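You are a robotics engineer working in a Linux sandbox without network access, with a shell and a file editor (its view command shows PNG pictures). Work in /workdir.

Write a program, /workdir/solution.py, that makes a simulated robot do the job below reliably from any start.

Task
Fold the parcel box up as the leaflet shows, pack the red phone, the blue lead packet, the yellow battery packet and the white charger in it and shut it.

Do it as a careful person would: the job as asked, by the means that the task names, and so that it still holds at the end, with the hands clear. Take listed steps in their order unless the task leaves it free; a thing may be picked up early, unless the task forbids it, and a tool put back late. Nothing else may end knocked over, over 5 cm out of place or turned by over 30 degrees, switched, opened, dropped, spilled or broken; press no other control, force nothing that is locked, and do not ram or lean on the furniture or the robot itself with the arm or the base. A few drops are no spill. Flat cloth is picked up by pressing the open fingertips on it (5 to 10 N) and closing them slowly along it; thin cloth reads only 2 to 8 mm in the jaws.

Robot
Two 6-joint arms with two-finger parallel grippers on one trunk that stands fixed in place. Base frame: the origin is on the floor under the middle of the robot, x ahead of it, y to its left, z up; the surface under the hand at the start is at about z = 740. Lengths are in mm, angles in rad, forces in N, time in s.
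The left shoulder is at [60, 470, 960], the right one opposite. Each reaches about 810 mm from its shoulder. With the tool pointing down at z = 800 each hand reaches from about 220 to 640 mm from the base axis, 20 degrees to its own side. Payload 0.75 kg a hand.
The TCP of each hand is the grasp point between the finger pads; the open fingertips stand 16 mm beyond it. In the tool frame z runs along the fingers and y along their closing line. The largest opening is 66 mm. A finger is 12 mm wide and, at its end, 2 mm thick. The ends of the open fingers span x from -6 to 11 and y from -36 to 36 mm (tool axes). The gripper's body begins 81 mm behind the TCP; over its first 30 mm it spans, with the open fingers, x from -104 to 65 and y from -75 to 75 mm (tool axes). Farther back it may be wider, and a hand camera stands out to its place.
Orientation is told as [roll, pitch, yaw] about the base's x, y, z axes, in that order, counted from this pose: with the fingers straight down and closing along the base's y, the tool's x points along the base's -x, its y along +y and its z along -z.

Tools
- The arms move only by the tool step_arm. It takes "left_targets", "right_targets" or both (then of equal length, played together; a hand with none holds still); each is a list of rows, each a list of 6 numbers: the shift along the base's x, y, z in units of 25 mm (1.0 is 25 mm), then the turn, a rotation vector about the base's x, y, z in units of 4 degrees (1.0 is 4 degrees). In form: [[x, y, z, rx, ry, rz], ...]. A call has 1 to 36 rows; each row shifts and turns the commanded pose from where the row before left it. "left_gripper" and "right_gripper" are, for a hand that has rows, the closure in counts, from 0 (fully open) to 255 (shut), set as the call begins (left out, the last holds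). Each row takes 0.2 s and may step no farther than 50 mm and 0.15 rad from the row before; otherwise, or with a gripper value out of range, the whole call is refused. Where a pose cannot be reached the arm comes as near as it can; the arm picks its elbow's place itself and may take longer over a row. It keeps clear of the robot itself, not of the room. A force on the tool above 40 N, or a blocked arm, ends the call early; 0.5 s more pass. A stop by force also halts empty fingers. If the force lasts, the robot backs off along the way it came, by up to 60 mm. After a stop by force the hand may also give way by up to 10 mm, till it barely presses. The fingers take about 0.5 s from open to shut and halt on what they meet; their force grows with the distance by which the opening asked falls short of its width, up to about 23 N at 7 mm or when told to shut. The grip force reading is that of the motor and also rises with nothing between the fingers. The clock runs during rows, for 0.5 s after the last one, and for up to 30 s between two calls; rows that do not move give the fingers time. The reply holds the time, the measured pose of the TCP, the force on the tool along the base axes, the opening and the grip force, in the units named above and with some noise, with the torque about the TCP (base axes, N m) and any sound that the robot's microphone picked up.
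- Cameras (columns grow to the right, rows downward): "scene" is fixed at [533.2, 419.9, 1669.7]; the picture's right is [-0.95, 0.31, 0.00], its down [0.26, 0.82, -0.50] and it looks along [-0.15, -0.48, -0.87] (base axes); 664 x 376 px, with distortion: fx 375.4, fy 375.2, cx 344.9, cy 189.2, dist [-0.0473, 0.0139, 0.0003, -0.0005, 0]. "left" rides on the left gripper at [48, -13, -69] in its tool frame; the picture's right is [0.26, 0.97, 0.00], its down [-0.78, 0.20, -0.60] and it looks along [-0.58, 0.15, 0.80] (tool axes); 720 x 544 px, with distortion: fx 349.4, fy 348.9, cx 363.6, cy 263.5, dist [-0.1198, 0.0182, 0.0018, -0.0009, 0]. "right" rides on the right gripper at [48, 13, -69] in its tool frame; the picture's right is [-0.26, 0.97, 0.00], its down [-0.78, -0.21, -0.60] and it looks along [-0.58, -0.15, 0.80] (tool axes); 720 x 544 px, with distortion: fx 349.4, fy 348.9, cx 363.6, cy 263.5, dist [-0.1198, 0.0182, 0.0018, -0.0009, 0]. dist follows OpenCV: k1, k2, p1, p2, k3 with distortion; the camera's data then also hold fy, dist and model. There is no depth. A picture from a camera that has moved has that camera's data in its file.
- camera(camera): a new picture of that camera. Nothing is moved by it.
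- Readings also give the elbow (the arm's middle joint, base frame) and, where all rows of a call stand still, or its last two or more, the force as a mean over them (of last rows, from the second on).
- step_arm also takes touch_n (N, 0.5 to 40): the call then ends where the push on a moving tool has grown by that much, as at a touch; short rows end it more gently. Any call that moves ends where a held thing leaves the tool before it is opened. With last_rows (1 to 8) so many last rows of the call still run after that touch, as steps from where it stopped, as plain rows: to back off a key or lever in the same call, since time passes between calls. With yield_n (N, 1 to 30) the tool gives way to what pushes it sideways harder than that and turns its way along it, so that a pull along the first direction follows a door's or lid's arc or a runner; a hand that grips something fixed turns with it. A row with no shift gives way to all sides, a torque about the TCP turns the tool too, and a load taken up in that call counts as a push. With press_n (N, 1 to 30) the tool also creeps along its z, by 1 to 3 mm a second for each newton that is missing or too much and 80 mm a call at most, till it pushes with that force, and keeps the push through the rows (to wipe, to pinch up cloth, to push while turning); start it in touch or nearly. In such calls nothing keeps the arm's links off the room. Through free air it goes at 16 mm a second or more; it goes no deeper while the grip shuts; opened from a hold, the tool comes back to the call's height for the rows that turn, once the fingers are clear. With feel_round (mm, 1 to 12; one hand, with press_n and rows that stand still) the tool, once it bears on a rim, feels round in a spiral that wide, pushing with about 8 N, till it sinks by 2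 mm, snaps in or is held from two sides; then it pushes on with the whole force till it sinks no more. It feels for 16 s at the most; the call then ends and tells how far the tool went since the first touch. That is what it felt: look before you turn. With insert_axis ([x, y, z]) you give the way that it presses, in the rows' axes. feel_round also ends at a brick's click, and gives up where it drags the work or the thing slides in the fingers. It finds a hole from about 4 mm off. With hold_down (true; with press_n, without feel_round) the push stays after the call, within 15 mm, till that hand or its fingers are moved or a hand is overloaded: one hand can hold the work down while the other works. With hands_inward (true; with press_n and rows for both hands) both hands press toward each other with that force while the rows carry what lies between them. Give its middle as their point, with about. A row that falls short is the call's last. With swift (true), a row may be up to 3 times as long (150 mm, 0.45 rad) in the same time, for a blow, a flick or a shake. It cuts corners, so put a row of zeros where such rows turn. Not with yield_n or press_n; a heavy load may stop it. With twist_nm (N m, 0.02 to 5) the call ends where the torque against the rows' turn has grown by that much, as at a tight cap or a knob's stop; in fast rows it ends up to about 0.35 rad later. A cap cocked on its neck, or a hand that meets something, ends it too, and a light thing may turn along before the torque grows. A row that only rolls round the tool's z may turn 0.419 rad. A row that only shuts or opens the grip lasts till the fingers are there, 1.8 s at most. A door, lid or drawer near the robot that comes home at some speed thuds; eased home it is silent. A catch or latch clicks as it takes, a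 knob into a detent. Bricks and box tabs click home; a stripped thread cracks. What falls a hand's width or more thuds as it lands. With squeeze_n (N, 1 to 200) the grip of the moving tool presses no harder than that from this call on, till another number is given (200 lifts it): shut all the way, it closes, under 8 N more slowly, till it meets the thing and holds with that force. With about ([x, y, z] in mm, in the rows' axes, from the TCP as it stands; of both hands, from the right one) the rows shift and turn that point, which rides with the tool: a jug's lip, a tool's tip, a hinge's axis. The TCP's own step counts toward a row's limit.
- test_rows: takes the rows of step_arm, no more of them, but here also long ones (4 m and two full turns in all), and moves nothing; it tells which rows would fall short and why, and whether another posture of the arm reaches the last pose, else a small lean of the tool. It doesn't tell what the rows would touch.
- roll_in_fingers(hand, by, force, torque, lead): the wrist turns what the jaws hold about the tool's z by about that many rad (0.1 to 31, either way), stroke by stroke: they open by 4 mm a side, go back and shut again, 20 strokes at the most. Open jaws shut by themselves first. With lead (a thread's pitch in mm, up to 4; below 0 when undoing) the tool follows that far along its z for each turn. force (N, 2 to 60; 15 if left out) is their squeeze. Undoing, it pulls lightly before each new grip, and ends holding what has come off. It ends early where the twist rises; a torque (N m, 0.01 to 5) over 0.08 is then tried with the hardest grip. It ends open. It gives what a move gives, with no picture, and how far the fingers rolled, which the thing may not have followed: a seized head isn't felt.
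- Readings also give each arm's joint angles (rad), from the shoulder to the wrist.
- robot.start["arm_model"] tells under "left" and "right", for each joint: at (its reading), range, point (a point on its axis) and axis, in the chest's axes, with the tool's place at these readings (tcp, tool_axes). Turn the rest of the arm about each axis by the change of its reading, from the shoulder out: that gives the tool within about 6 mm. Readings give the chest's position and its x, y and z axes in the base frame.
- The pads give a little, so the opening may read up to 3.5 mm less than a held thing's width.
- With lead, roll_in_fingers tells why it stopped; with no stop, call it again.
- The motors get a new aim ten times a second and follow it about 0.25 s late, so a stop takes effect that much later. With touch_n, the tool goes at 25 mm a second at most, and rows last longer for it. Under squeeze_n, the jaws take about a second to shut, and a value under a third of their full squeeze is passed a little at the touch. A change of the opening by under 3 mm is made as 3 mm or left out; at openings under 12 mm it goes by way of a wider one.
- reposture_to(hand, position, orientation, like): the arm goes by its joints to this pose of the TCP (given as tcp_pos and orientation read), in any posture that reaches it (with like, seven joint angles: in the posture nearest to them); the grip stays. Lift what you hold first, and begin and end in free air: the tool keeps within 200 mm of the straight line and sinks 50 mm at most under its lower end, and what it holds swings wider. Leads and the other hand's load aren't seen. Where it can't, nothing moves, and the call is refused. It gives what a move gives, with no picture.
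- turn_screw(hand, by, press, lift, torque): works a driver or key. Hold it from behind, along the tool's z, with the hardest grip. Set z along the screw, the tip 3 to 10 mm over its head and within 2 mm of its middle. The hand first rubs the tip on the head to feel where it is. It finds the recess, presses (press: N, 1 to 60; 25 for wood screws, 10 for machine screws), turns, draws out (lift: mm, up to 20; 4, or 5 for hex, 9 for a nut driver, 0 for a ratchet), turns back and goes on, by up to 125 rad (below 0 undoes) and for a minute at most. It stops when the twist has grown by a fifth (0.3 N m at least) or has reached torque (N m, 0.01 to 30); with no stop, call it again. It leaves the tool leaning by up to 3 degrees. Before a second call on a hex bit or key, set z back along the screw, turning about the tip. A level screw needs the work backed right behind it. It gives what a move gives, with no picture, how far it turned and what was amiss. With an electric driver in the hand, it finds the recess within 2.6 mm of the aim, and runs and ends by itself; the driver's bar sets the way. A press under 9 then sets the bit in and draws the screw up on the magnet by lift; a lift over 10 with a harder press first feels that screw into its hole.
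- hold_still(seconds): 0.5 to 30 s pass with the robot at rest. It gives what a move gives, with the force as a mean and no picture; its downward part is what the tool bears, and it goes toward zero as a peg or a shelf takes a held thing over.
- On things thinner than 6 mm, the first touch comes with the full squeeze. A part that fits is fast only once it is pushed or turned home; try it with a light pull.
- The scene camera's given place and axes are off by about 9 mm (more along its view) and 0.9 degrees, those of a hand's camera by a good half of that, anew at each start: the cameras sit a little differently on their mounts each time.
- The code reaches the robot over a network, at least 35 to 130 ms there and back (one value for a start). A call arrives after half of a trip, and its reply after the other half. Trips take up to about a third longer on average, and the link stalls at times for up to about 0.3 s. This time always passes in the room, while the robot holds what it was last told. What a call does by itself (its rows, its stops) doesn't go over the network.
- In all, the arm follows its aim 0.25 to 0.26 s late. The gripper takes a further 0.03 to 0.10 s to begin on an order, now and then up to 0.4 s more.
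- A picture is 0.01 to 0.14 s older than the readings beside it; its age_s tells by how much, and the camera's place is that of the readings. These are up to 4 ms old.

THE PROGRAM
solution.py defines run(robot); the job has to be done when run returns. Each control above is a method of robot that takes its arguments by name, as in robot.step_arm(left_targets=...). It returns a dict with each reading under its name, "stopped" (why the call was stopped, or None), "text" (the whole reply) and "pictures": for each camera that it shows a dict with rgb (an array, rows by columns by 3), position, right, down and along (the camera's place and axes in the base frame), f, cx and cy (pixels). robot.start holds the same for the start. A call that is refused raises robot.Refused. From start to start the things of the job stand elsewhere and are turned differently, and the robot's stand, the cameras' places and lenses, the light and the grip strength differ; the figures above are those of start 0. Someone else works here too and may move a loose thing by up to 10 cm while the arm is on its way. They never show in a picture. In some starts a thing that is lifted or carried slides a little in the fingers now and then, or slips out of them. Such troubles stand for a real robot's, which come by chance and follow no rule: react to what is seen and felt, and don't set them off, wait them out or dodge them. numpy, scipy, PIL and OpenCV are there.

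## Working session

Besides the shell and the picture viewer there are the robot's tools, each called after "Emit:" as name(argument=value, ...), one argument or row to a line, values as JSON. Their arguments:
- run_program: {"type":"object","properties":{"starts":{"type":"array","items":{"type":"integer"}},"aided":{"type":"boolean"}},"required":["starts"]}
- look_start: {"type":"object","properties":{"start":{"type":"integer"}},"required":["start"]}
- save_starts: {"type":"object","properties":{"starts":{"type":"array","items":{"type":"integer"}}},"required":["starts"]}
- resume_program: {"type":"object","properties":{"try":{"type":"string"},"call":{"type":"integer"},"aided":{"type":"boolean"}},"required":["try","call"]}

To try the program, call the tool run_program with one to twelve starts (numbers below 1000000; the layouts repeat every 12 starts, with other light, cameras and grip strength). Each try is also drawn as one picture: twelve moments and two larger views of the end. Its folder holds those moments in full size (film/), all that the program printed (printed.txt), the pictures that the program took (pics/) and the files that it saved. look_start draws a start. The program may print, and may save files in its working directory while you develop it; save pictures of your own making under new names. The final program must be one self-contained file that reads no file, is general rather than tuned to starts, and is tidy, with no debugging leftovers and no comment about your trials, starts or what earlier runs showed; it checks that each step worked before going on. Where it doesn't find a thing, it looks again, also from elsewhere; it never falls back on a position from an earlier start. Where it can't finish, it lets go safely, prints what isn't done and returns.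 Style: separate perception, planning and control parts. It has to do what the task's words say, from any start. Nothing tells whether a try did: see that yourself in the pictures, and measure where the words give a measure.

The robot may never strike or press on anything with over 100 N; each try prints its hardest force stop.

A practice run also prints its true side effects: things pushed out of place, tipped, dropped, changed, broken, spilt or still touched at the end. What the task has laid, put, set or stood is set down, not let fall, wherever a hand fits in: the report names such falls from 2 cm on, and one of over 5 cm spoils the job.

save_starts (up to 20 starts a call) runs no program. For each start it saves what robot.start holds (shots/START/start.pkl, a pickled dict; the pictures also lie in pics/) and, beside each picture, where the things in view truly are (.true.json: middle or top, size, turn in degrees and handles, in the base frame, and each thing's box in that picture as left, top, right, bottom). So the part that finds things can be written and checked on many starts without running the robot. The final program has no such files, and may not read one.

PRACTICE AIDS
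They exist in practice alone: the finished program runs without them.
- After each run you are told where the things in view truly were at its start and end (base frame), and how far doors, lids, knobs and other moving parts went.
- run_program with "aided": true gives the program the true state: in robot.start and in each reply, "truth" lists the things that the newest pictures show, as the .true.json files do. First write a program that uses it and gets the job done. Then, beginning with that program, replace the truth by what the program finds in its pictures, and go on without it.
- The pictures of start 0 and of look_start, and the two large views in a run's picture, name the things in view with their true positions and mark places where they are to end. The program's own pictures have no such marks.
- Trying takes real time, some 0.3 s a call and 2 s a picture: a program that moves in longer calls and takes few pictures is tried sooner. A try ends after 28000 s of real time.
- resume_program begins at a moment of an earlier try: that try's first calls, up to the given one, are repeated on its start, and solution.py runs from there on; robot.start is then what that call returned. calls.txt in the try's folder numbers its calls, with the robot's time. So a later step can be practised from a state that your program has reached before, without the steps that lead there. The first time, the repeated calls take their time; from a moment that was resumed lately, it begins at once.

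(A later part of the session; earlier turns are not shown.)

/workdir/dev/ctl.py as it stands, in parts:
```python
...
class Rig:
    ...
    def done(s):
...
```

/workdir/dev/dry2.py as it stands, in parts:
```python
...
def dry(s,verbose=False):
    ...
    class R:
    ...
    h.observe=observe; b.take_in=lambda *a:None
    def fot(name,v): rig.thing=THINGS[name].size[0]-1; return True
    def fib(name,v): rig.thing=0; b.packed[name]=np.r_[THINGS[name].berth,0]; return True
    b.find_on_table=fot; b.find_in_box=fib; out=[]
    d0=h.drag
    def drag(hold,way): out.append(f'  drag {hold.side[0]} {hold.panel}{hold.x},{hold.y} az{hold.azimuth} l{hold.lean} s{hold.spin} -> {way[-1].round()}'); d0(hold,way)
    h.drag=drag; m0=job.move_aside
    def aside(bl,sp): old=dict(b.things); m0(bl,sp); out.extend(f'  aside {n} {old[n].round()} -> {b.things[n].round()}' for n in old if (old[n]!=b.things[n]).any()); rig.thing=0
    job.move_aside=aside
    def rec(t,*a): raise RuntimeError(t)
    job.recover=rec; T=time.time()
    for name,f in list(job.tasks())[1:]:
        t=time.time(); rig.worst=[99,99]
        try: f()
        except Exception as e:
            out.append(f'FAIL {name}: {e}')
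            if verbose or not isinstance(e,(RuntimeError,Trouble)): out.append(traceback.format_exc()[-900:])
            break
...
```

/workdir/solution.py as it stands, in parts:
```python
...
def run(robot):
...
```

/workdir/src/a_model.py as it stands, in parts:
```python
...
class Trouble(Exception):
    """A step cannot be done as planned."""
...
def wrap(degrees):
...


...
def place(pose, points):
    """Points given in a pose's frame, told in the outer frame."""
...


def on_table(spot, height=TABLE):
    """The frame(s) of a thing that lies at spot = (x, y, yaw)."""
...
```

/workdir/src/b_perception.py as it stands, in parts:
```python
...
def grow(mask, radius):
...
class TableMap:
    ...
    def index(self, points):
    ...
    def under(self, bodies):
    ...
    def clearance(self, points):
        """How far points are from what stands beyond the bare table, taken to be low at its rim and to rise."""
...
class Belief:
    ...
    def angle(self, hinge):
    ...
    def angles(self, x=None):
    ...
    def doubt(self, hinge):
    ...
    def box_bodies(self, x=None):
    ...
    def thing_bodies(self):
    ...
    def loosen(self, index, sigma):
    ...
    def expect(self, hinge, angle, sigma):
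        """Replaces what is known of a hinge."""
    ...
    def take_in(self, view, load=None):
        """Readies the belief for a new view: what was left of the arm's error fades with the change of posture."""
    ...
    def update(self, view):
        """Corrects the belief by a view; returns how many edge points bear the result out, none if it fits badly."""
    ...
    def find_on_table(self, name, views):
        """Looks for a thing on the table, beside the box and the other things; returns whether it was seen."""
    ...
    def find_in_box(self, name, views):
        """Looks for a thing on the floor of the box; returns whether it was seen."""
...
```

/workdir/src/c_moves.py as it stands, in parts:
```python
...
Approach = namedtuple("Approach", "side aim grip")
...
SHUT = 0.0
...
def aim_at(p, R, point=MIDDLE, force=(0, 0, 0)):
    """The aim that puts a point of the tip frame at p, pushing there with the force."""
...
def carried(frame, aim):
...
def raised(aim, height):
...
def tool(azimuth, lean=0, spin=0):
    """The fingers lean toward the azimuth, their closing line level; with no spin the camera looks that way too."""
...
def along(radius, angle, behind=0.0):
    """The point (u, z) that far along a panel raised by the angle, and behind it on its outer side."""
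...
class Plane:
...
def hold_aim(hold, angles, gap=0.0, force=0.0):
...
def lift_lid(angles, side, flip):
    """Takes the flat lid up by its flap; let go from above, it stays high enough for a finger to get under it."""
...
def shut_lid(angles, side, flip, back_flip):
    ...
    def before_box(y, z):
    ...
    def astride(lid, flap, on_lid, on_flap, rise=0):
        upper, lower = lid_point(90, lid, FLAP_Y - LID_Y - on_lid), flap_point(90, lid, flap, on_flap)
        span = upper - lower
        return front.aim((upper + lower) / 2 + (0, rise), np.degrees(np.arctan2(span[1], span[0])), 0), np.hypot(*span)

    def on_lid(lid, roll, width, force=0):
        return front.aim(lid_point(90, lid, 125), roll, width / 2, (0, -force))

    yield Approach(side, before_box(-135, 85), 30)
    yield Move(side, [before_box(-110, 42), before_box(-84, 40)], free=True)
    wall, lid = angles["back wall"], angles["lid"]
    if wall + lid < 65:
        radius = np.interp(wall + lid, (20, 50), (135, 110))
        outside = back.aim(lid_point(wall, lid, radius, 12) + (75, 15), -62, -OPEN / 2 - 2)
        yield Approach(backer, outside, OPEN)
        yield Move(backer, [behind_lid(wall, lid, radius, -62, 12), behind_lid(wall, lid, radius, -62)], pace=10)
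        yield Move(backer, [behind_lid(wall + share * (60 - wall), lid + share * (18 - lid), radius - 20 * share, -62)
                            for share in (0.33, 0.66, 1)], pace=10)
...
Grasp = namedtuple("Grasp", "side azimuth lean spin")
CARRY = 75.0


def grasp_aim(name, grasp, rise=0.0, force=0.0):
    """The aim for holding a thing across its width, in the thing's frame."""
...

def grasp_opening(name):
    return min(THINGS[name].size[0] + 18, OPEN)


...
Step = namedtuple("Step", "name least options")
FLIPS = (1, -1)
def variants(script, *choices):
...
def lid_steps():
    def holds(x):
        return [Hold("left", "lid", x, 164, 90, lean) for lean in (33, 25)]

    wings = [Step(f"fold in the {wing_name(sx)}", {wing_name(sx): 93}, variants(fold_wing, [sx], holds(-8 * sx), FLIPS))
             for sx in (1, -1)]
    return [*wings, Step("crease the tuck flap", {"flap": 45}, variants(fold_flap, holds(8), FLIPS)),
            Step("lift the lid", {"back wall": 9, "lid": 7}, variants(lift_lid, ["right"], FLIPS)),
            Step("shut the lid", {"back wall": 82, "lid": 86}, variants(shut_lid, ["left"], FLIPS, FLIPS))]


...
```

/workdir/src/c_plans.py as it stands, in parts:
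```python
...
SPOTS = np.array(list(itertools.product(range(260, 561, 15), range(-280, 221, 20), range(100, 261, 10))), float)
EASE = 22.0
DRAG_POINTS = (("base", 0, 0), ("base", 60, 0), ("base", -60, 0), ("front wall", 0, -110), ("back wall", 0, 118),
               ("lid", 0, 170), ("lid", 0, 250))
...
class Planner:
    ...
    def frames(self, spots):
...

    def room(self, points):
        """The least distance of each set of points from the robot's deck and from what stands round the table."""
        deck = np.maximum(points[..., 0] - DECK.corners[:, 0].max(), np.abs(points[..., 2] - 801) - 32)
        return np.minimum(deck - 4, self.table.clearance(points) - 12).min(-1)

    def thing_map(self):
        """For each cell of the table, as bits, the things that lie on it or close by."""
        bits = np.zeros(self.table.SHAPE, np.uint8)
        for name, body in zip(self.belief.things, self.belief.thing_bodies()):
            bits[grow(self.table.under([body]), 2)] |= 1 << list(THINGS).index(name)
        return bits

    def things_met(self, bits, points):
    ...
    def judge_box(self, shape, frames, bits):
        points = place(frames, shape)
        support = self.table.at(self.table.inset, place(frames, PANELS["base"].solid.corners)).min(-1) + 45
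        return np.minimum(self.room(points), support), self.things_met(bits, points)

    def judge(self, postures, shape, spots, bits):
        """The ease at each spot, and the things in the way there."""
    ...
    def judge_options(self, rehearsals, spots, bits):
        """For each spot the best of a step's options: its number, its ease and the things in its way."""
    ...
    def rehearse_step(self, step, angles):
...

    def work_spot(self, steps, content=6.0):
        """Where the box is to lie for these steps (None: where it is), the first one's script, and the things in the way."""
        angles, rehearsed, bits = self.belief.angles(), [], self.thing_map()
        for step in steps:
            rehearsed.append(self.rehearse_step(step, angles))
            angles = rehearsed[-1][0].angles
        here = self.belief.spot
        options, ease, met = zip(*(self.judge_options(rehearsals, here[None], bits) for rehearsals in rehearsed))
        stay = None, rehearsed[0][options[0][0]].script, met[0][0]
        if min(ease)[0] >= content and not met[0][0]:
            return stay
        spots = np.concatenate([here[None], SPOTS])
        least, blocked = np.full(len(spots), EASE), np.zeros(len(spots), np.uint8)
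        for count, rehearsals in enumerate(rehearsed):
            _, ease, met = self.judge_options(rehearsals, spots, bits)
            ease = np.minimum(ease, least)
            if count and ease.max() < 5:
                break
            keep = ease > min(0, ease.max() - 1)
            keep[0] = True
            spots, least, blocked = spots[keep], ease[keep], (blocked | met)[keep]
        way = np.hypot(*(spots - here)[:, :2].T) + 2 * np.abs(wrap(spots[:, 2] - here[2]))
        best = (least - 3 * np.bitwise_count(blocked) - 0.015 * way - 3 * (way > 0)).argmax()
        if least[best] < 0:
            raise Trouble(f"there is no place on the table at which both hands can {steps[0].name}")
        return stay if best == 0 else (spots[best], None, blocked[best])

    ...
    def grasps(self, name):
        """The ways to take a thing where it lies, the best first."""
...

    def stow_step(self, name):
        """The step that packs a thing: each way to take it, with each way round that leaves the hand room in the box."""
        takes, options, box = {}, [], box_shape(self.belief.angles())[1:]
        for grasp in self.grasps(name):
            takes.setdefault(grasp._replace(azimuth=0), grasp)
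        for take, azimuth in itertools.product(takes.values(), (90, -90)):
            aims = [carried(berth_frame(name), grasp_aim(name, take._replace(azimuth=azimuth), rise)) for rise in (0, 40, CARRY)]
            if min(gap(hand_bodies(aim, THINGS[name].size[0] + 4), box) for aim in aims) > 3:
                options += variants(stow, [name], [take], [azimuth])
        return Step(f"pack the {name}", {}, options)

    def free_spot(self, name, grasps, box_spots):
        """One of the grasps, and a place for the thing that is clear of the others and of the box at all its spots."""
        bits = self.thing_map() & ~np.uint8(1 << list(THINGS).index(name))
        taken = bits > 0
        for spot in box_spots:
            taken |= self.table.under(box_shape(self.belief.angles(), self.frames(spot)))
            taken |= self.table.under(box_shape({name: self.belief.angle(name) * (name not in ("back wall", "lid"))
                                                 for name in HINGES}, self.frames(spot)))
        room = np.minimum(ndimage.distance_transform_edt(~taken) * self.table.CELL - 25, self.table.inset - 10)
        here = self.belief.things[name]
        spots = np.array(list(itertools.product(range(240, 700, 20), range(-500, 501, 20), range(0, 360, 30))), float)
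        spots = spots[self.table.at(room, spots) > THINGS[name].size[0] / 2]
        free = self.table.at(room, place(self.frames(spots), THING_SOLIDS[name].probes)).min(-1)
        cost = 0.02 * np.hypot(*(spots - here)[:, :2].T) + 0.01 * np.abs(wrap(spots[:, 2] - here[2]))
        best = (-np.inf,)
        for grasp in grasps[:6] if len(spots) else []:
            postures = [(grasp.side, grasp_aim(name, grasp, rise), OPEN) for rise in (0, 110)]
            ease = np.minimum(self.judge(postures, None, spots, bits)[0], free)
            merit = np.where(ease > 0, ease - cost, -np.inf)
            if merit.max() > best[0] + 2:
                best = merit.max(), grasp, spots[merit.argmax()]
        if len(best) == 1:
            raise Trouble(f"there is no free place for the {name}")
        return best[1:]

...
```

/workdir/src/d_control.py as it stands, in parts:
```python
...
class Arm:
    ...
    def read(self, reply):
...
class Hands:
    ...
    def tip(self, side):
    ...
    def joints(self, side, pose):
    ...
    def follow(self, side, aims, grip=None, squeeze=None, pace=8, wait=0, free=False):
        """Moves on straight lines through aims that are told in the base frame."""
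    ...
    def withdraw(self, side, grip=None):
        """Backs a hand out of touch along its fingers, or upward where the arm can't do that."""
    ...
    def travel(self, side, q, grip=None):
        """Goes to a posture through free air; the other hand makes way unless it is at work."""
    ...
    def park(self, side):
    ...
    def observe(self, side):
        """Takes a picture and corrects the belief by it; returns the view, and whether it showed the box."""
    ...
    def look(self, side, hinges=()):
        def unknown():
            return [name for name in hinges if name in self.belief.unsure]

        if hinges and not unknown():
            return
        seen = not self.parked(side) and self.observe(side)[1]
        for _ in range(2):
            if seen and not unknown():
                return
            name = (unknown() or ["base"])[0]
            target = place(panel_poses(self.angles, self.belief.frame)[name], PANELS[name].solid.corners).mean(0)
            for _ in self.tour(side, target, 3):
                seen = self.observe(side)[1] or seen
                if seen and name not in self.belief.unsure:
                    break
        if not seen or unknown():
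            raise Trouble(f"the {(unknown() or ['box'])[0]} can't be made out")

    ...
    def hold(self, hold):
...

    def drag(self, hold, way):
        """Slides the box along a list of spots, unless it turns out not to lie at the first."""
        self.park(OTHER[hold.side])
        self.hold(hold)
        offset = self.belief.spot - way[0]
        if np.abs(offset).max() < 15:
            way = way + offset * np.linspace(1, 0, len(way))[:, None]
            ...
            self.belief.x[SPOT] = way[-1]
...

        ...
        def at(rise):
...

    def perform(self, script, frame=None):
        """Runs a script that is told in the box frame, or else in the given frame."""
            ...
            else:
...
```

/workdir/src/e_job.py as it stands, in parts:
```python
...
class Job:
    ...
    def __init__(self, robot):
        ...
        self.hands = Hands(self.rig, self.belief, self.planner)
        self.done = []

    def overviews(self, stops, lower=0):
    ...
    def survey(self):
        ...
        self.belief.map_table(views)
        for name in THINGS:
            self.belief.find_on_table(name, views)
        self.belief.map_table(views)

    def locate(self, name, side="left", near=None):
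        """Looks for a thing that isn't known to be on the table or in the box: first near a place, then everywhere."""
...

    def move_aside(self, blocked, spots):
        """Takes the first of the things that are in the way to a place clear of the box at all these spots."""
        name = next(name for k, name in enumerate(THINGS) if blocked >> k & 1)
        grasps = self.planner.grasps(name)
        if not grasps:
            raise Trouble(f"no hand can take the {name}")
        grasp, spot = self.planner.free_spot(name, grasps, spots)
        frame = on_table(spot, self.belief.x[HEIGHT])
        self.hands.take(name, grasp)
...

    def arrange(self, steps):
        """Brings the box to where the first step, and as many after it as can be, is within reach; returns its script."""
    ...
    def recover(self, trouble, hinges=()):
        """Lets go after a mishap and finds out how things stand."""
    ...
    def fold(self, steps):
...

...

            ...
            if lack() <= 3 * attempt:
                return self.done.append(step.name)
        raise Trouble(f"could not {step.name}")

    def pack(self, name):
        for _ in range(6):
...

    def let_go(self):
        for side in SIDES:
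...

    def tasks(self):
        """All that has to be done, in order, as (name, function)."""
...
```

View /workdir/w/a.png

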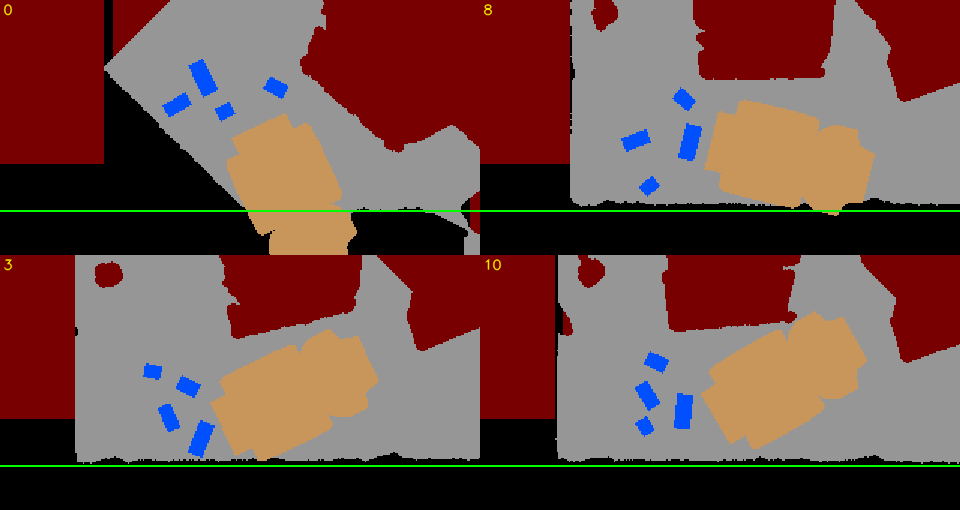

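```bash
cd /workdir; python - <<'E'
p='src/c_plans.py'; s=open(p).read()
s=s.replace('''    def room(self, points):
        """The least distance of each set of points from the robot's deck and from what stands round the table."""
        deck = np.maximum(points[..., 0] - DECK.corners[:, 0].max(), np.abs(points[..., 2] - 801) - 32)
        return np.minimum(deck - 4, self.table.clearance(points) - 12).min(-1)
''','''    def room(self, points, margin=4):
        """The least distance of each set of points from the robot's deck and from what stands round the table."""
        deck = np.maximum(points[..., 0] - DECK.corners[:, 0].max(), np.abs(points[..., 2] - 801) - 32)
        return np.minimum(deck - 4, self.table.clearance(points) - margin).min(-1)
''')
s=s.replace("return np.minimum(self.room(points), support)","return np.minimum(self.room(points, 12), support)")
s=s.replace('''    def thing_map(self):
        """For each cell of the table, as bits, the things that lie on it or close by."""
        bits = np.zeros(self.table.SHAPE, np.uint8)
        for name, body in zip(self.belief.things, self.belief.thing_bodies()):
            bits[grow(self.table.under([body]), 2)] |= 1 << list(THINGS).index(name)
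        return bits
''','''    def thing_map(self, without=None):
        """For each cell of the table, as bits, the things that lie on it or close by."""
        bits = np.zeros(self.table.SHAPE, np.uint8)
        for name, body in zip(self.belief.things, self.belief.thing_bodies()):
            if name != without:
                bits[grow(self.table.under([body]), 2)] |= 1 << list(THINGS).index(name)
        return bits
''')
s=s.replace("bits = self.thing_map() & ~np.uint8(1 << list(THINGS).index(name))\n","bits = self.thing_map(name)\n")
a=s.index('    def work_spot(self'); b=s.index('    def drag(self')
s=s[:a]+'''    def work_spot(self, steps):
        """Where the box is to lie for the first step, and for as many after it as can be.

        Returns that spot or, where the box can stay, the script to use; and the things that are in the way."""
        here, bits = self.belief.spot, self.thing_map()
        rehearsals = self.rehearse_step(steps[0], self.belief.angles())
        (option,), (present,), (met,) = self.judge_options(rehearsals, here[None], bits)
        stay = None, rehearsals[option].script, met
        if present >= CONTENT and not met:
            return stay
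        spots, least, blocked = SPOTS, np.full(len(SPOTS), EASE), np.zeros(len(SPOTS), np.uint8)
        for count, step in enumerate(steps):
            if count:
                rehearsals = self.rehearse_step(step, rehearsals[0].angles)
            _, ease, more = self.judge_options(rehearsals, spots, bits)
            ease = np.minimum(ease, least)
            if count and ease.max() < min(CONTENT + 4, least.max() - 1):
                break
            keep = ease > min(CONTENT, ease.max() - 1)
            spots, least, blocked = spots[keep], ease[keep], (blocked | more)[keep]
        way = np.hypot(*(spots - here)[:, :2].T) + 2 * np.abs(wrap(spots[:, 2] - here[2]))
        merit = least - 3.0 * np.bitwise_count(blocked) - 0.015 * way
        best = merit.argmax()
        if present > 0 and min(present, CONTENT + 4) - 3.0 * np.bitwise_count(met) > merit[best] - 3:
            return stay
        if least[best] < 0:
            raise Trouble(f"there is no place on the table at which the hands can {steps[0].name}")
        return spots[best], None, blocked[best]

'''+s[b:]
s=s.replace("EASE = 22.0\n","EASE, CONTENT = 22.0, 8.0\n")
s=s.replace("box) for aim in aims) > 3:","box) for aim in aims) > -3:")
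s=s.replace('''    def stow_step(self''','''    def pull(self, name):
        """How to slide a thing under the fingertips to where it can be taken: a grasp on its top, and its way."""
        here, bits = self.belief.things[name], self.thing_map(name)
        taken = (bits > 0) | self.table.under(self.belief.box_bodies())
        room = np.minimum(ndimage.distance_transform_edt(~taken) * self.table.CELL, self.table.inset + 10)
        moves = np.array([(*along(length, heading), spin) for length in (35, 60, 90, 130)
                          for heading in range(0, 360, 15) for spin in (0, 30, -30)])
        ways = here + moves[:, None] * np.linspace(0, 1, 7)[:, None]
        free = self.table.at(room, place(self.frames(ways), THING_SOLIDS[name].probes)).min(-1)[:, 1:].min(-1)
        takes = [self.judge([(grasp.side, grasp_aim(name, grasp, rise), OPEN) for rise in (0, CARRY)], None, ways[:, -1], bits)[0]
                 for grasp in itertools.starmap(Grasp, itertools.product(SIDES, (90, -90), (0, 15), (0,)))]
        worth, best = np.minimum(3 * free - 3, np.max(takes, 0)), (0,)
        for grasp in itertools.starmap(Grasp, itertools.product(SIDES, range(0, 360, 20), (15, 25, 35), (0, 180))):
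            postures = [(grasp.side, pull_aim(name, grasp, rise), PULL_OPENING) for rise in (0, CARRY)]
            if self.judge(postures, None, here[None], bits)[0][0] > 0:
                ease = self.judge(postures, None, ways.reshape(-1, 3), bits)[0].reshape(ways.shape[:2]).min(1)
                merit = np.minimum(worth, ease + 8) * (ease > 0) - np.abs(moves) @ (0.02, 0.02, 0.08) - grasp.lean / 30
                if merit.max() > best[0]:
                    best = merit.max(), grasp, ways[merit.argmax()]
        return best[1:]

    def stow_step(self''')
open(p,'w').write(s)

p='src/c_moves.py'; s=open(p).read()
s=s.replace("CARRY = 75.0\n","CARRY, PULL_OPENING = 75.0, 22.0\n")
s=s.replace('''def grasp_opening(name):''','''def pull_aim(name, grasp, rise=0.0, force=0.0):
    """The aim for pressing the fingertips on a thing's top, in the thing's frame."""
    return aim_at((0, 0, THINGS[name].size[2] + rise), tool(grasp.azimuth, grasp.lean, grasp.spin),
                  (TIP_BACK if grasp.spin else TIP_FRONT, 0, 0), (0, 0, -force))


def grasp_opening(name):''')
s=s.replace('''            Step("lift the lid", {"back wall": 9, "lid": 7}, variants(lift_lid, ["right"], FLIPS)),
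''','')
s=s.replace('''    yield Approach(side, before_box(-135, 85), 30)
''','''    for _ in range(2):
        if angles["back wall"] + angles["lid"] < 18:
            yield from lift_lid(angles, backer, back_flip)
    if angles["back wall"] + angles["lid"] < 18:
        raise Trouble("the lid does not come up")
    yield Approach(side, before_box(-135, 85), 30)
''')
open(p,'w').write(s)

p='src/d_control.py'; s=open(p).read()
a=s.index('    def drag(self'); b=s.index('    def perform(self')
s=s[:a]+'''    def slide(self, side, aim, way):
        """Carries a pressing aim along with the frame of what it presses on, through a list of spots."""
        aims = [carried(on_table(spot, self.belief.x[HEIGHT]), aim) for spot in way]
        pulls = [(b.p - a.p) / max(np.linalg.norm(b.p - a.p), 6) * -0.35 * aim.force[2] for a, b in itertools.pairwise(aims)]
        self.follow(side, [aim._replace(force=aim.force + pull) for aim, pull in zip(aims[1:], pulls)] + aims[-1:], pace=13)

    def drag(self, hold, way):
        """Slides the box along a list of spots, unless it turns out not to lie at the first."""
        self.park(OTHER[hold.side])
        self.hold(hold)
        offset = self.belief.spot - way[0]
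        if np.abs(offset).max() < 15:
            self.belief.x[SPOT] = way[-1]
            self.belief.loosen(SPOT, (6, 6, 3))
            self.slide(hold.side, hold_aim(hold, {}, 0, hold.force), way + offset * np.linspace(1, 0, len(way))[:, None])
        self.withdraw(hold.side)
        self.look(hold.side)

    def hover(self, name, side, aim, grip):
        """Goes to an aim in a thing's frame and takes a close look; returns the frame as it is seen from there."""
        expected = self.belief.things[name]
        self.travel(side, self.joints(side, carried(on_table(expected, self.belief.x[HEIGHT]), aim)), grip)
        view = self.rig.view(side)
        self.belief.take_in(view)
        if not self.belief.find_on_table(name, [view]):
            del self.belief.things[name]
            raise Trouble(f"the {name} is no longer where it was")
        if np.abs(self.belief.things[name] - expected).max() > 18:
            raise Trouble(f"the {name} has been moved")
        return on_table(self.belief.things[name], self.belief.x[HEIGHT])

    def pull(self, name, grasp, way):
        side = grasp.side
        frame = self.hover(name, side, pull_aim(name, grasp, CARRY), OPEN)
        self.follow(side, [carried(frame, pull_aim(name, grasp, 10))], PULL_OPENING, pace=12, free=True)
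        self.follow(side, [carried(frame, pull_aim(name, grasp, 0, force)) for force in (0, 10)], pace=4)
        offset, self.belief.things[name] = self.belief.things[name] - way[0], way[-1]
        self.slide(side, pull_aim(name, grasp, 0, 10), way + offset * np.linspace(1, 0, len(way))[:, None])
        self.withdraw(side)

    def take(self, name, grasp):
        side, aim = grasp.side, grasp_aim(name, grasp)
        frame = self.hover(name, side, raised(aim, CARRY), OPEN)
        self.follow(side, [carried(frame, raised(aim, 30))], grasp_opening(name), pace=14, free=True)
        self.follow(side, [carried(frame, aim)], pace=6)
        self.follow(side, [carried(frame, aim)], SHUT, wait=0.8)
        if abs(self.rig.arms[side].width + 1.5 - THINGS[name].size[0]) > 5:
            raise Trouble(f"the fingers missed the {name}")
        self.loads[side] = THING_SOLIDS[name], Pose(-aim.p @ aim.R, aim.R.T)
        del self.belief.things[name]
        self.follow(side, [carried(frame, raised(aim, CARRY))], pace=10, free=True)

'''+s[b:]
open(p,'w').write(s)

p='src/e_job.py'; s=open(p).read()
s=s.replace('''        grasps = self.planner.grasps(name)
        if not grasps:
            raise Trouble(f"no hand can take the {name}")
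        grasp, spot = self.planner.free_spot(name, grasps, spots)
''','''        if not self.bring_near(name):
            raise Trouble(f"no hand can take the {name}")
        grasp, spot = self.planner.free_spot(name, self.planner.grasps(name), spots)
''')
s=s.replace('''    def move_aside(self''','''    def bring_near(self, name):
        """Pulls a thing to where a hand can take it, if need be; returns whether one can now."""
        if not self.planner.grasps(name):
            plan = self.planner.pull(name)
            if plan:
                self.hands.pull(name, *plan)
        return bool(self.planner.grasps(name))

    def move_aside(self''')
a=s.index('    def pack(self'); b=s.index('    def let_go(self')
s=s[:a]+'''    def pack_next(self):
        """Packs the first thing that can be taken."""
        waiting = [name for name in THINGS if name not in self.belief.packed]
        name = next((name for name in waiting if self.bring_near(name)), waiting[0])
        steps = [self.planner.stow_step(other) for other in sorted(waiting, key=name.__ne__)]
        if not steps[0].options:
            raise Trouble(f"no hand can take the {name}")
        self.hands.perform(self.arrange([step for step in steps if step.options])(self.hands.angles))
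        side = min(SIDES, key=lambda side: np.linalg.norm(self.hands.tip(side).p - self.belief.frame.p))
        if not self.belief.find_in_box(name, [self.hands.observe(side)[0]]):
            self.locate(name, side, self.belief.frame.p)

    def pack(self):
        for _ in range(14):
            for name in THINGS:
                self.locate(name)
            if len(self.belief.packed) == len(THINGS):
                return
            try:
                self.pack_next()
            except Trouble as trouble:
                self.recover(trouble)
        raise Trouble("could not pack the " + " and the ".join(name for name in THINGS if name not in self.belief.packed))

'''+s[b:]
s=s.replace('''        for name in THINGS:
            yield f"pack the {name}", lambda name=name: self.pack(name)
''','''        yield "pack the things", self.pack
''')
s=s.replace("                return self.done.append(step.name)","                return").replace("        self.done = []\n","")
open(p,'w').write(s)
p='dev/dry2.py'; s=open(p).read()
s=s.replace("    job.move_aside=aside\n","""    job.move_aside=aside; p0=h.pull
    def pull(n,g,way): out.append(f'  pull {n} {tuple(g)} {way[0].round()} -> {way[-1].round()}'); p0(n,g,way); rig.thing=0
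    h.pull=pull
""")
open(p,'w').write(s)
E
(python dev/dry2.py 7v 0 1 2 3 4 > w/o1.txt 2>&1 & python dev/dry2.py 5 6 8 9 10 11 > w/o2.txt 2>&1; wait); cat w/o1.txt w/o2.txt | cut -c1-160
```

```text
== 7 [380.  -5. 188.] calls 287 rows 3168 pics 84 t32
  drag r base0,0 az0 l0 s0 -> [ 395. -160.  200.]
fold up the right side t7 gap/room [16.1  8.2]
fold up the left side t1 gap/room [10.3  6. ]
turn in the right back ear t0 gap/room [44.8 45.6]
turn in the left back ear t0 gap/room [44.8 38.7]
  drag r base60,0 az0 l0 s0 -> [425.   0. 180.]
turn in the right front ear t5 gap/room [44.8 30.9]
turn in the left front ear t0 gap/room [44.8 31. ]
crease the inner wall t1 gap/room [15.2 61. ]
raise the front wall t0 gap/room [12.2 99. ]
lock the front wall t3 gap/room [10.1 26.4]
raise the back wall t1 gap/room [13.1 90.9]
  drag r back wall0,118 az90 l0 s0 -> [410.  20. 180.]
pack the things t9 gap/room [99.  42.7]
  drag r back wall0,118 az90 l0 s0 -> [365.  60. 190.]
fold in the right wing t2 gap/room [4.  9.2]
fold in the left wing t1 gap/room [ 4.  14.5]
crease the tuck flap t0 gap/room [28.8 56. ]
shut the lid t2 gap/room [-4.5 42.2]
== 0 [ 300. -148.  115.] calls 0 rows 0 pics 0 t4
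FAIL fold up the right side: no hand can take the red phone
== 1 [442. -50. 190.] calls 290 rows 3153 pics 85 t32
  drag r base0,0 az0 l0 s0 -> [ 410. -120.  180.]
  drag r base60,0 az0 l0 s0 -> [440. -20. 190.]
  drag r back wall0,118 az90 l0 s0 -> [425.  20. 190.]
  drag r back wall0,118 az90 l0 s0 -> [380.  60. 190.]
fold in the right wing t2 gap/room [ 4.  23.6]
fold in the left wing t1 gap/room [ 4.  41.3]
shut the lid t2 gap/room [-4.5 57.2]
== 2 [356. -37. 162.] calls 303 rows 3368 pics 87 t36
  drag r base0,0 az90 l0 s0 -> [ 395. -160.  210.]
  aside white charger [442. 218. 139.] -> [460. 240.  90.]
  drag r base0,0 az90 l0 s0 -> [410. -20. 180.]
  drag r back wall0,118 az90 l0 s0 -> [380.   0. 180.]
  drag r back wall0,118 az90 l0 s0 -> [410.  80. 180.]
fold in the right wing t2 gap/room [ 4.  12.4]
fold in the left wing t0 gap/room [ 4. 11.]
shut the lid t1 gap/room [-4.5 99. ]
== 3 [ 404. -123.  206.] calls 312 rows 3322 pics 87 t31
  drag r base0,0 az0 l0 s0 -> [ 410. -120.  180.]
  aside red phone [285. 128.  68.] -> [320. 340. 120.]
  aside yellow battery packet [459. 171. 153.] -> [460. 400. 120.]
  drag r base0,0 az0 l0 s0 -> [440. -40. 190.]
  drag r back wall0,118 az90 l0 s0 -> [410.   0. 190.]
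  drag r back wall0,118 az90 l0 s0 -> [380.  60. 190.]
fold in the right wing t1 gap/room [ 4.  23.6]
fold in the left wing t0 gap/room [ 4. 31.]
shut the lid t1 gap/room [-4.5 57.2]
== 4 [417. -31. 153.] calls 293 rows 3258 pics 85 t23
  drag r base0,0 az0 l0 s0 -> [ 425. -120.  180.]
  drag r base0,0 az0 l0 s0 -> [440. -40. 190.]
  drag r back wall0,118 az90 l0 s0 -> [395.   0. 190.]
  drag r back wall0,118 az90 l0 s0 -> [380.  60. 190.]
fold in the right wing t1 gap/room [ 4.  23.6]
fold in the left wing t0 gap/room [ 4.  78.5]
shut the lid t1 gap/room [-4.5 57.2]
== 5 [ 349. -114.  190.] calls 317 rows 3395 pics 87 t38
  aside yellow battery packet [460. 106.  34.] -> [480. 140.  60.]
  drag r base0,0 az0 l0 s0 -> [ 410. -140.  190.]
  aside red phone [319. 161.  78.] -> [440. 260.  90.]
  aside yellow battery packet [480. 140.  60.] -> [600. 320.  60.]
  drag r base0,0 az0 l0 s0 -> [410. -20. 180.]
  drag r back wall0,118 az90 l0 s0 -> [380.   0. 180.]
  drag r back wall0,118 az90 l0 s0 -> [380.  60. 190.]
fold in the right wing t1 gap/room [ 4.  23.6]
fold in the left wing t0 gap/room [ 4. 16.]
shut the lid t1 gap/room [-4.5 57.2]
== 6 [ 348. -172.  182.] calls 313 rows 3404 pics 87 t42
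  drag r base0,0 az0 l0 s0 -> [ 425. -120.  180.]
  aside red phone [325. 131. 112.] -> [520. 280. 150.]
  aside yellow battery packet [516. 135.  78.] -> [600. 400.  60.]
  drag r base0,0 az0 l0 s0 -> [440. -40. 190.]
  drag r back wall0,118 az90 l0 s0 -> [395.   0. 190.]
  drag r back wall0,118 az90 l0 s0 -> [380.  60. 190.]
fold in the right wing t2 gap/room [ 4.  23.6]
fold in the left wing t1 gap/room [ 4. 31.]
shut the lid t2 gap/room [-4.5 57.2]
== 8 [ 385. -166.  166.] calls 318 rows 3503 pics 89 t35
  drag r base0,0 az0 l0 s0 -> [ 395. -160.  200.]
  aside red phone [424.  98.  76.] -> [580. 260.  90.]
  pull yellow battery packet ('left', 160, 15, 0) [567. 117. 138.] -> [507. 117. 138.]
  aside yellow battery packet [567. 117. 138.] -> [520. 380. 120.]
  drag r base0,0 az0 l0 s0 -> [410. -20. 180.]
  drag r back wall0,118 az90 l0 s0 -> [380.   0. 180.]
  drag r back wall0,118 az90 l0 s0 -> [410.  80. 180.]
fold in the right wing t2 gap/room [ 4.  12.4]
fold in the left wing t0 gap/room [ 4. 21.]
shut the lid t1 gap/room [-4.5 46. ]
== 9 [439. -56. 178.] calls 290 rows 3236 pics 85 t23
  drag r base0,0 az0 l0 s0 -> [ 410. -140.  180.]
  drag r base0,0 az0 l0 s0 -> [440. -40. 190.]
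  drag r back wall0,118 az90 l0 s0 -> [395.   0. 190.]
  drag r back wall0,118 az90 l0 s0 -> [410.  80. 180.]
fold in the right wing t2 gap/room [ 4.  12.4]
fold in the left wing t0 gap/room [ 4. 51.]
shut the lid t1 gap/room [-4.5 99. ]
== 10 [ 450. -157.  210.] calls 300 rows 3210 pics 86 t26
  drag r base0,0 az0 l0 s0 -> [ 425. -120.  180.]
  aside red phone [377. 120.  84.] -> [380. 380.  90.]
  drag r base0,0 az0 l0 s0 -> [440. -40. 190.]
  drag r back wall0,118 az90 l0 s0 -> [410.   0. 190.]
  drag r back wall0,118 az90 l0 s0 -> [380.  60. 190.]
fold in the right wing t1 gap/room [ 4.  23.6]
fold in the left wing t0 gap/room [ 4.  43.4]
shut the lid t1 gap/room [-4.5 57.2]
== 11 [ 430. -115.  178.] calls 133 rows 1462 pics 41 t10
  drag r base0,0 az0 l0 s0 -> [ 395. -120.  180.]
  drag r base0,0 az0 l0 s0 -> [410. -40. 180.]
FAIL lock the front wall: the right hand finds no free way
```

```bash
cd /workdir; df -h /workdir | tail -1; du -sh runs; ls runs/051_start3/pics | head -5
cat > dev/hook.py <<'E'
import pickle, time, zlib, traceback, os
np.set_printoptions(precision=0, suppress=True, linewidth=250)
def short(k): return ''.join(w[0] for w in k.split()) if ' ' in k else k
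class Proxy:
    def __init__(s, robot, n=0): s.r=robot; s.start=robot.start; s.Refused=robot.Refused; s.n=n; s.truth={}; s.last=robot.start; s.note(robot.start)
    def note(s, r):
        if r.get('truth'): s.truth={t['name'].replace('parcel box ','').replace('lid wing','wing').replace('lid flap','flap'):t for t in r['truth']}
    def __getattr__(s, name):
        def call(**k):
            r=getattr(s.r,name)(**k); s.n+=1; s.last=r; s.note(r)
            extra=[l for l in r['text'].split('\n') if l.startswith('heard')]
            if r['stopped'] or extra: LOG(f"#{s.n} ! {(r['stopped'] or '')[:90]} {extra}")
            return r
        return call
def LOG(*a):
    with open('log.txt','a') as f: print(*a,file=f)
def dev_run(robot, resume=None, stop=None, fix=True):
    P=Proxy(robot); job=Job(P); first=0; looks=[]; T0=time.time()
    if resume:
        first=resume[1]; P.n,state=pickle.loads(zlib.decompress(open(f'/workdir/runs/{resume[0]}/task{first}.z','rb').read()))
        for obj,d in zip((job.rig,job.belief,job.belief.table,job.hands),state): vars(obj).update(d)
    b,h,rig=job.belief,job.hands,job.rig
    def state(): return [{k:v for k,v in vars(o).items() if k not in('robot','rig','belief','planner','table') and not callable(v)} for o in (rig,b,b.table,h)]
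    def errs():
        T=P.truth; o=''
        if 'parcel box' in T: t=T['parcel box']; o=f"d{np.r_[b.spot[:2]-t['centre'][:2],wrap(b.spot[2]-t['yaw'])]} "
        return o+' '.join(f"{short(k)}={T[k]['now']:.0f}"+(f"({b.angle(k):.0f}{'?'*(k in b.unsure)})" if abs(b.angle(k)-T[k]['now'])>2.5 or k in b.unsure else '') for k in HINGES if k in T and (abs(T[k]['now'])>2 or abs(b.angle(k))>2))
    view0=rig.view
    def view(side,reply=None):
        v=view0(side,reply)
        looks.append(dict(n=P.n,side=side,joints=v.joints,widths=v.widths,gains=rig.gains[side],truth=P.truth,load=h.loads[side],belief=pickle.dumps({k:v for k,v in vars(b).items() if k!='table' and not callable(v)})))
        return v
    rig.view=view; obs0=h.observe
    def observe(side):
        t=time.process_time(); v,ok=obs0(side); LOG(f"#{P.n} look {side[0]} {'ok' if ok else 'BAD'} {errs()}"+(f' t{time.process_time()-t:.0f}' if time.process_time()-t>4 else ''))
        if fix:
            for k in HINGES:
                if k in P.truth and k not in b.unsure and abs(P.truth[k]['now']-b.angle(k))>6 and b.doubt(k)>0: b.expect(k,P.truth[k]['now'],3); LOG('   FIXED',k)
            h.angles.update(b.angles())
        return v,ok
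    h.observe=observe; fol0=h.follow
    def follow(side,aims,*a,**k):
        fol0(side,aims,*a,**k); f=b.frame; arm=rig.arms[side]; tip=h.tip(side)
        LOG(f"#{P.n}   {side[0]} {(tip.p-f.p)@f.R} e{(tip.p-aims[-1].p)@f.R} F{np.array(P.last[side+'_ft_force'])@f.R} ff{aims[-1].force@f.R} w{arm.width:.0f} g{P.last[side+'_grasp_force']:.0f}")
    h.follow=follow
    def traced(obj,name,say):
        f0=getattr(obj,name)
        def f(*a):
            r=f0(*a); LOG(f'#{P.n} {name}',say(r,*a)); return r
        setattr(obj,name,f)
    def thing(r,name,views):
        t=P.truth.get(name); s=b.things.get(name)
        return name,r,s,b.packed.get(name),t and (t['centre'],t['yaw'],t['tilt'])
    traced(b,'find_on_table',thing); traced(b,'find_in_box',thing)
    traced(h,'drag',lambda r,hold,way:(tuple(hold),way[0],way[-1],b.spot)); traced(h,'hold',lambda r,hold:(*hold[:7],b.spot))
    rec0=job.recover
    def recover(t,*a): LOG(f'#{P.n} TROUBLE',t); rec0(t,*a)
    job.recover=recover; marks=[]
    try:
        for k,(name,f) in list(enumerate(job.tasks()))[first:stop]:
            open(f'task{k}.z','wb').write(zlib.compress(pickle.dumps((P.n,state())))); LOG(f'== {k} {name} #{P.n} t{time.time()-T0:.0f}'); marks.append(k)
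            f()
        print('DONE')
    except Exception as e:
        print('FAILED in',marks[-1],repr(e)); LOG('FAILED',traceback.format_exc())
    try:
        open(f'task{marks[-1]+1}.z','wb').write(zlib.compress(pickle.dumps((P.n,state())))); LOG(f'== end #{P.n} t{time.time()-T0:.0f}')
        job.let_go()
        for side in SIDES: h.park(side)
    except Exception as e: print('let go',repr(e))
    pickle.dump(looks,open('looks.pkl','wb'))
E
cat > dev/build.py <<'E'
"""build.py final | build.py dev 'resume=(run,task),stop=N,fix=False'"""
import glob,sys
src=''.join(open(f).read() for f in sorted(glob.glob('/workdir/src/*.py')))
if sys.argv[1]=='final': open('/workdir/solution.py','w').write(src)
else:
    src+='\n'+open('/workdir/dev/hook.py').read()
    open('/workdir/solution.py','w').write(f"import sys,types\nSRC={src!r}\ndef run(robot):\n    m=sys.modules['prog']=types.ModuleType('prog'); import linecache; linecache.cache['prog']=(0,None,SRC.splitlines(True),'prog'); exec(compile(SRC,'prog','exec'),m.__dict__); m.dev_run(robot,{' '.join(sys.argv[2:])})\n")
E
python dev/build.py dev stop=11
```

```text
/dev/vda        252G  2.6G   79G   4% /
1.2G	runs
000_left.json
000_left.png
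000_right.json
000_right.png
000_scene.json
```

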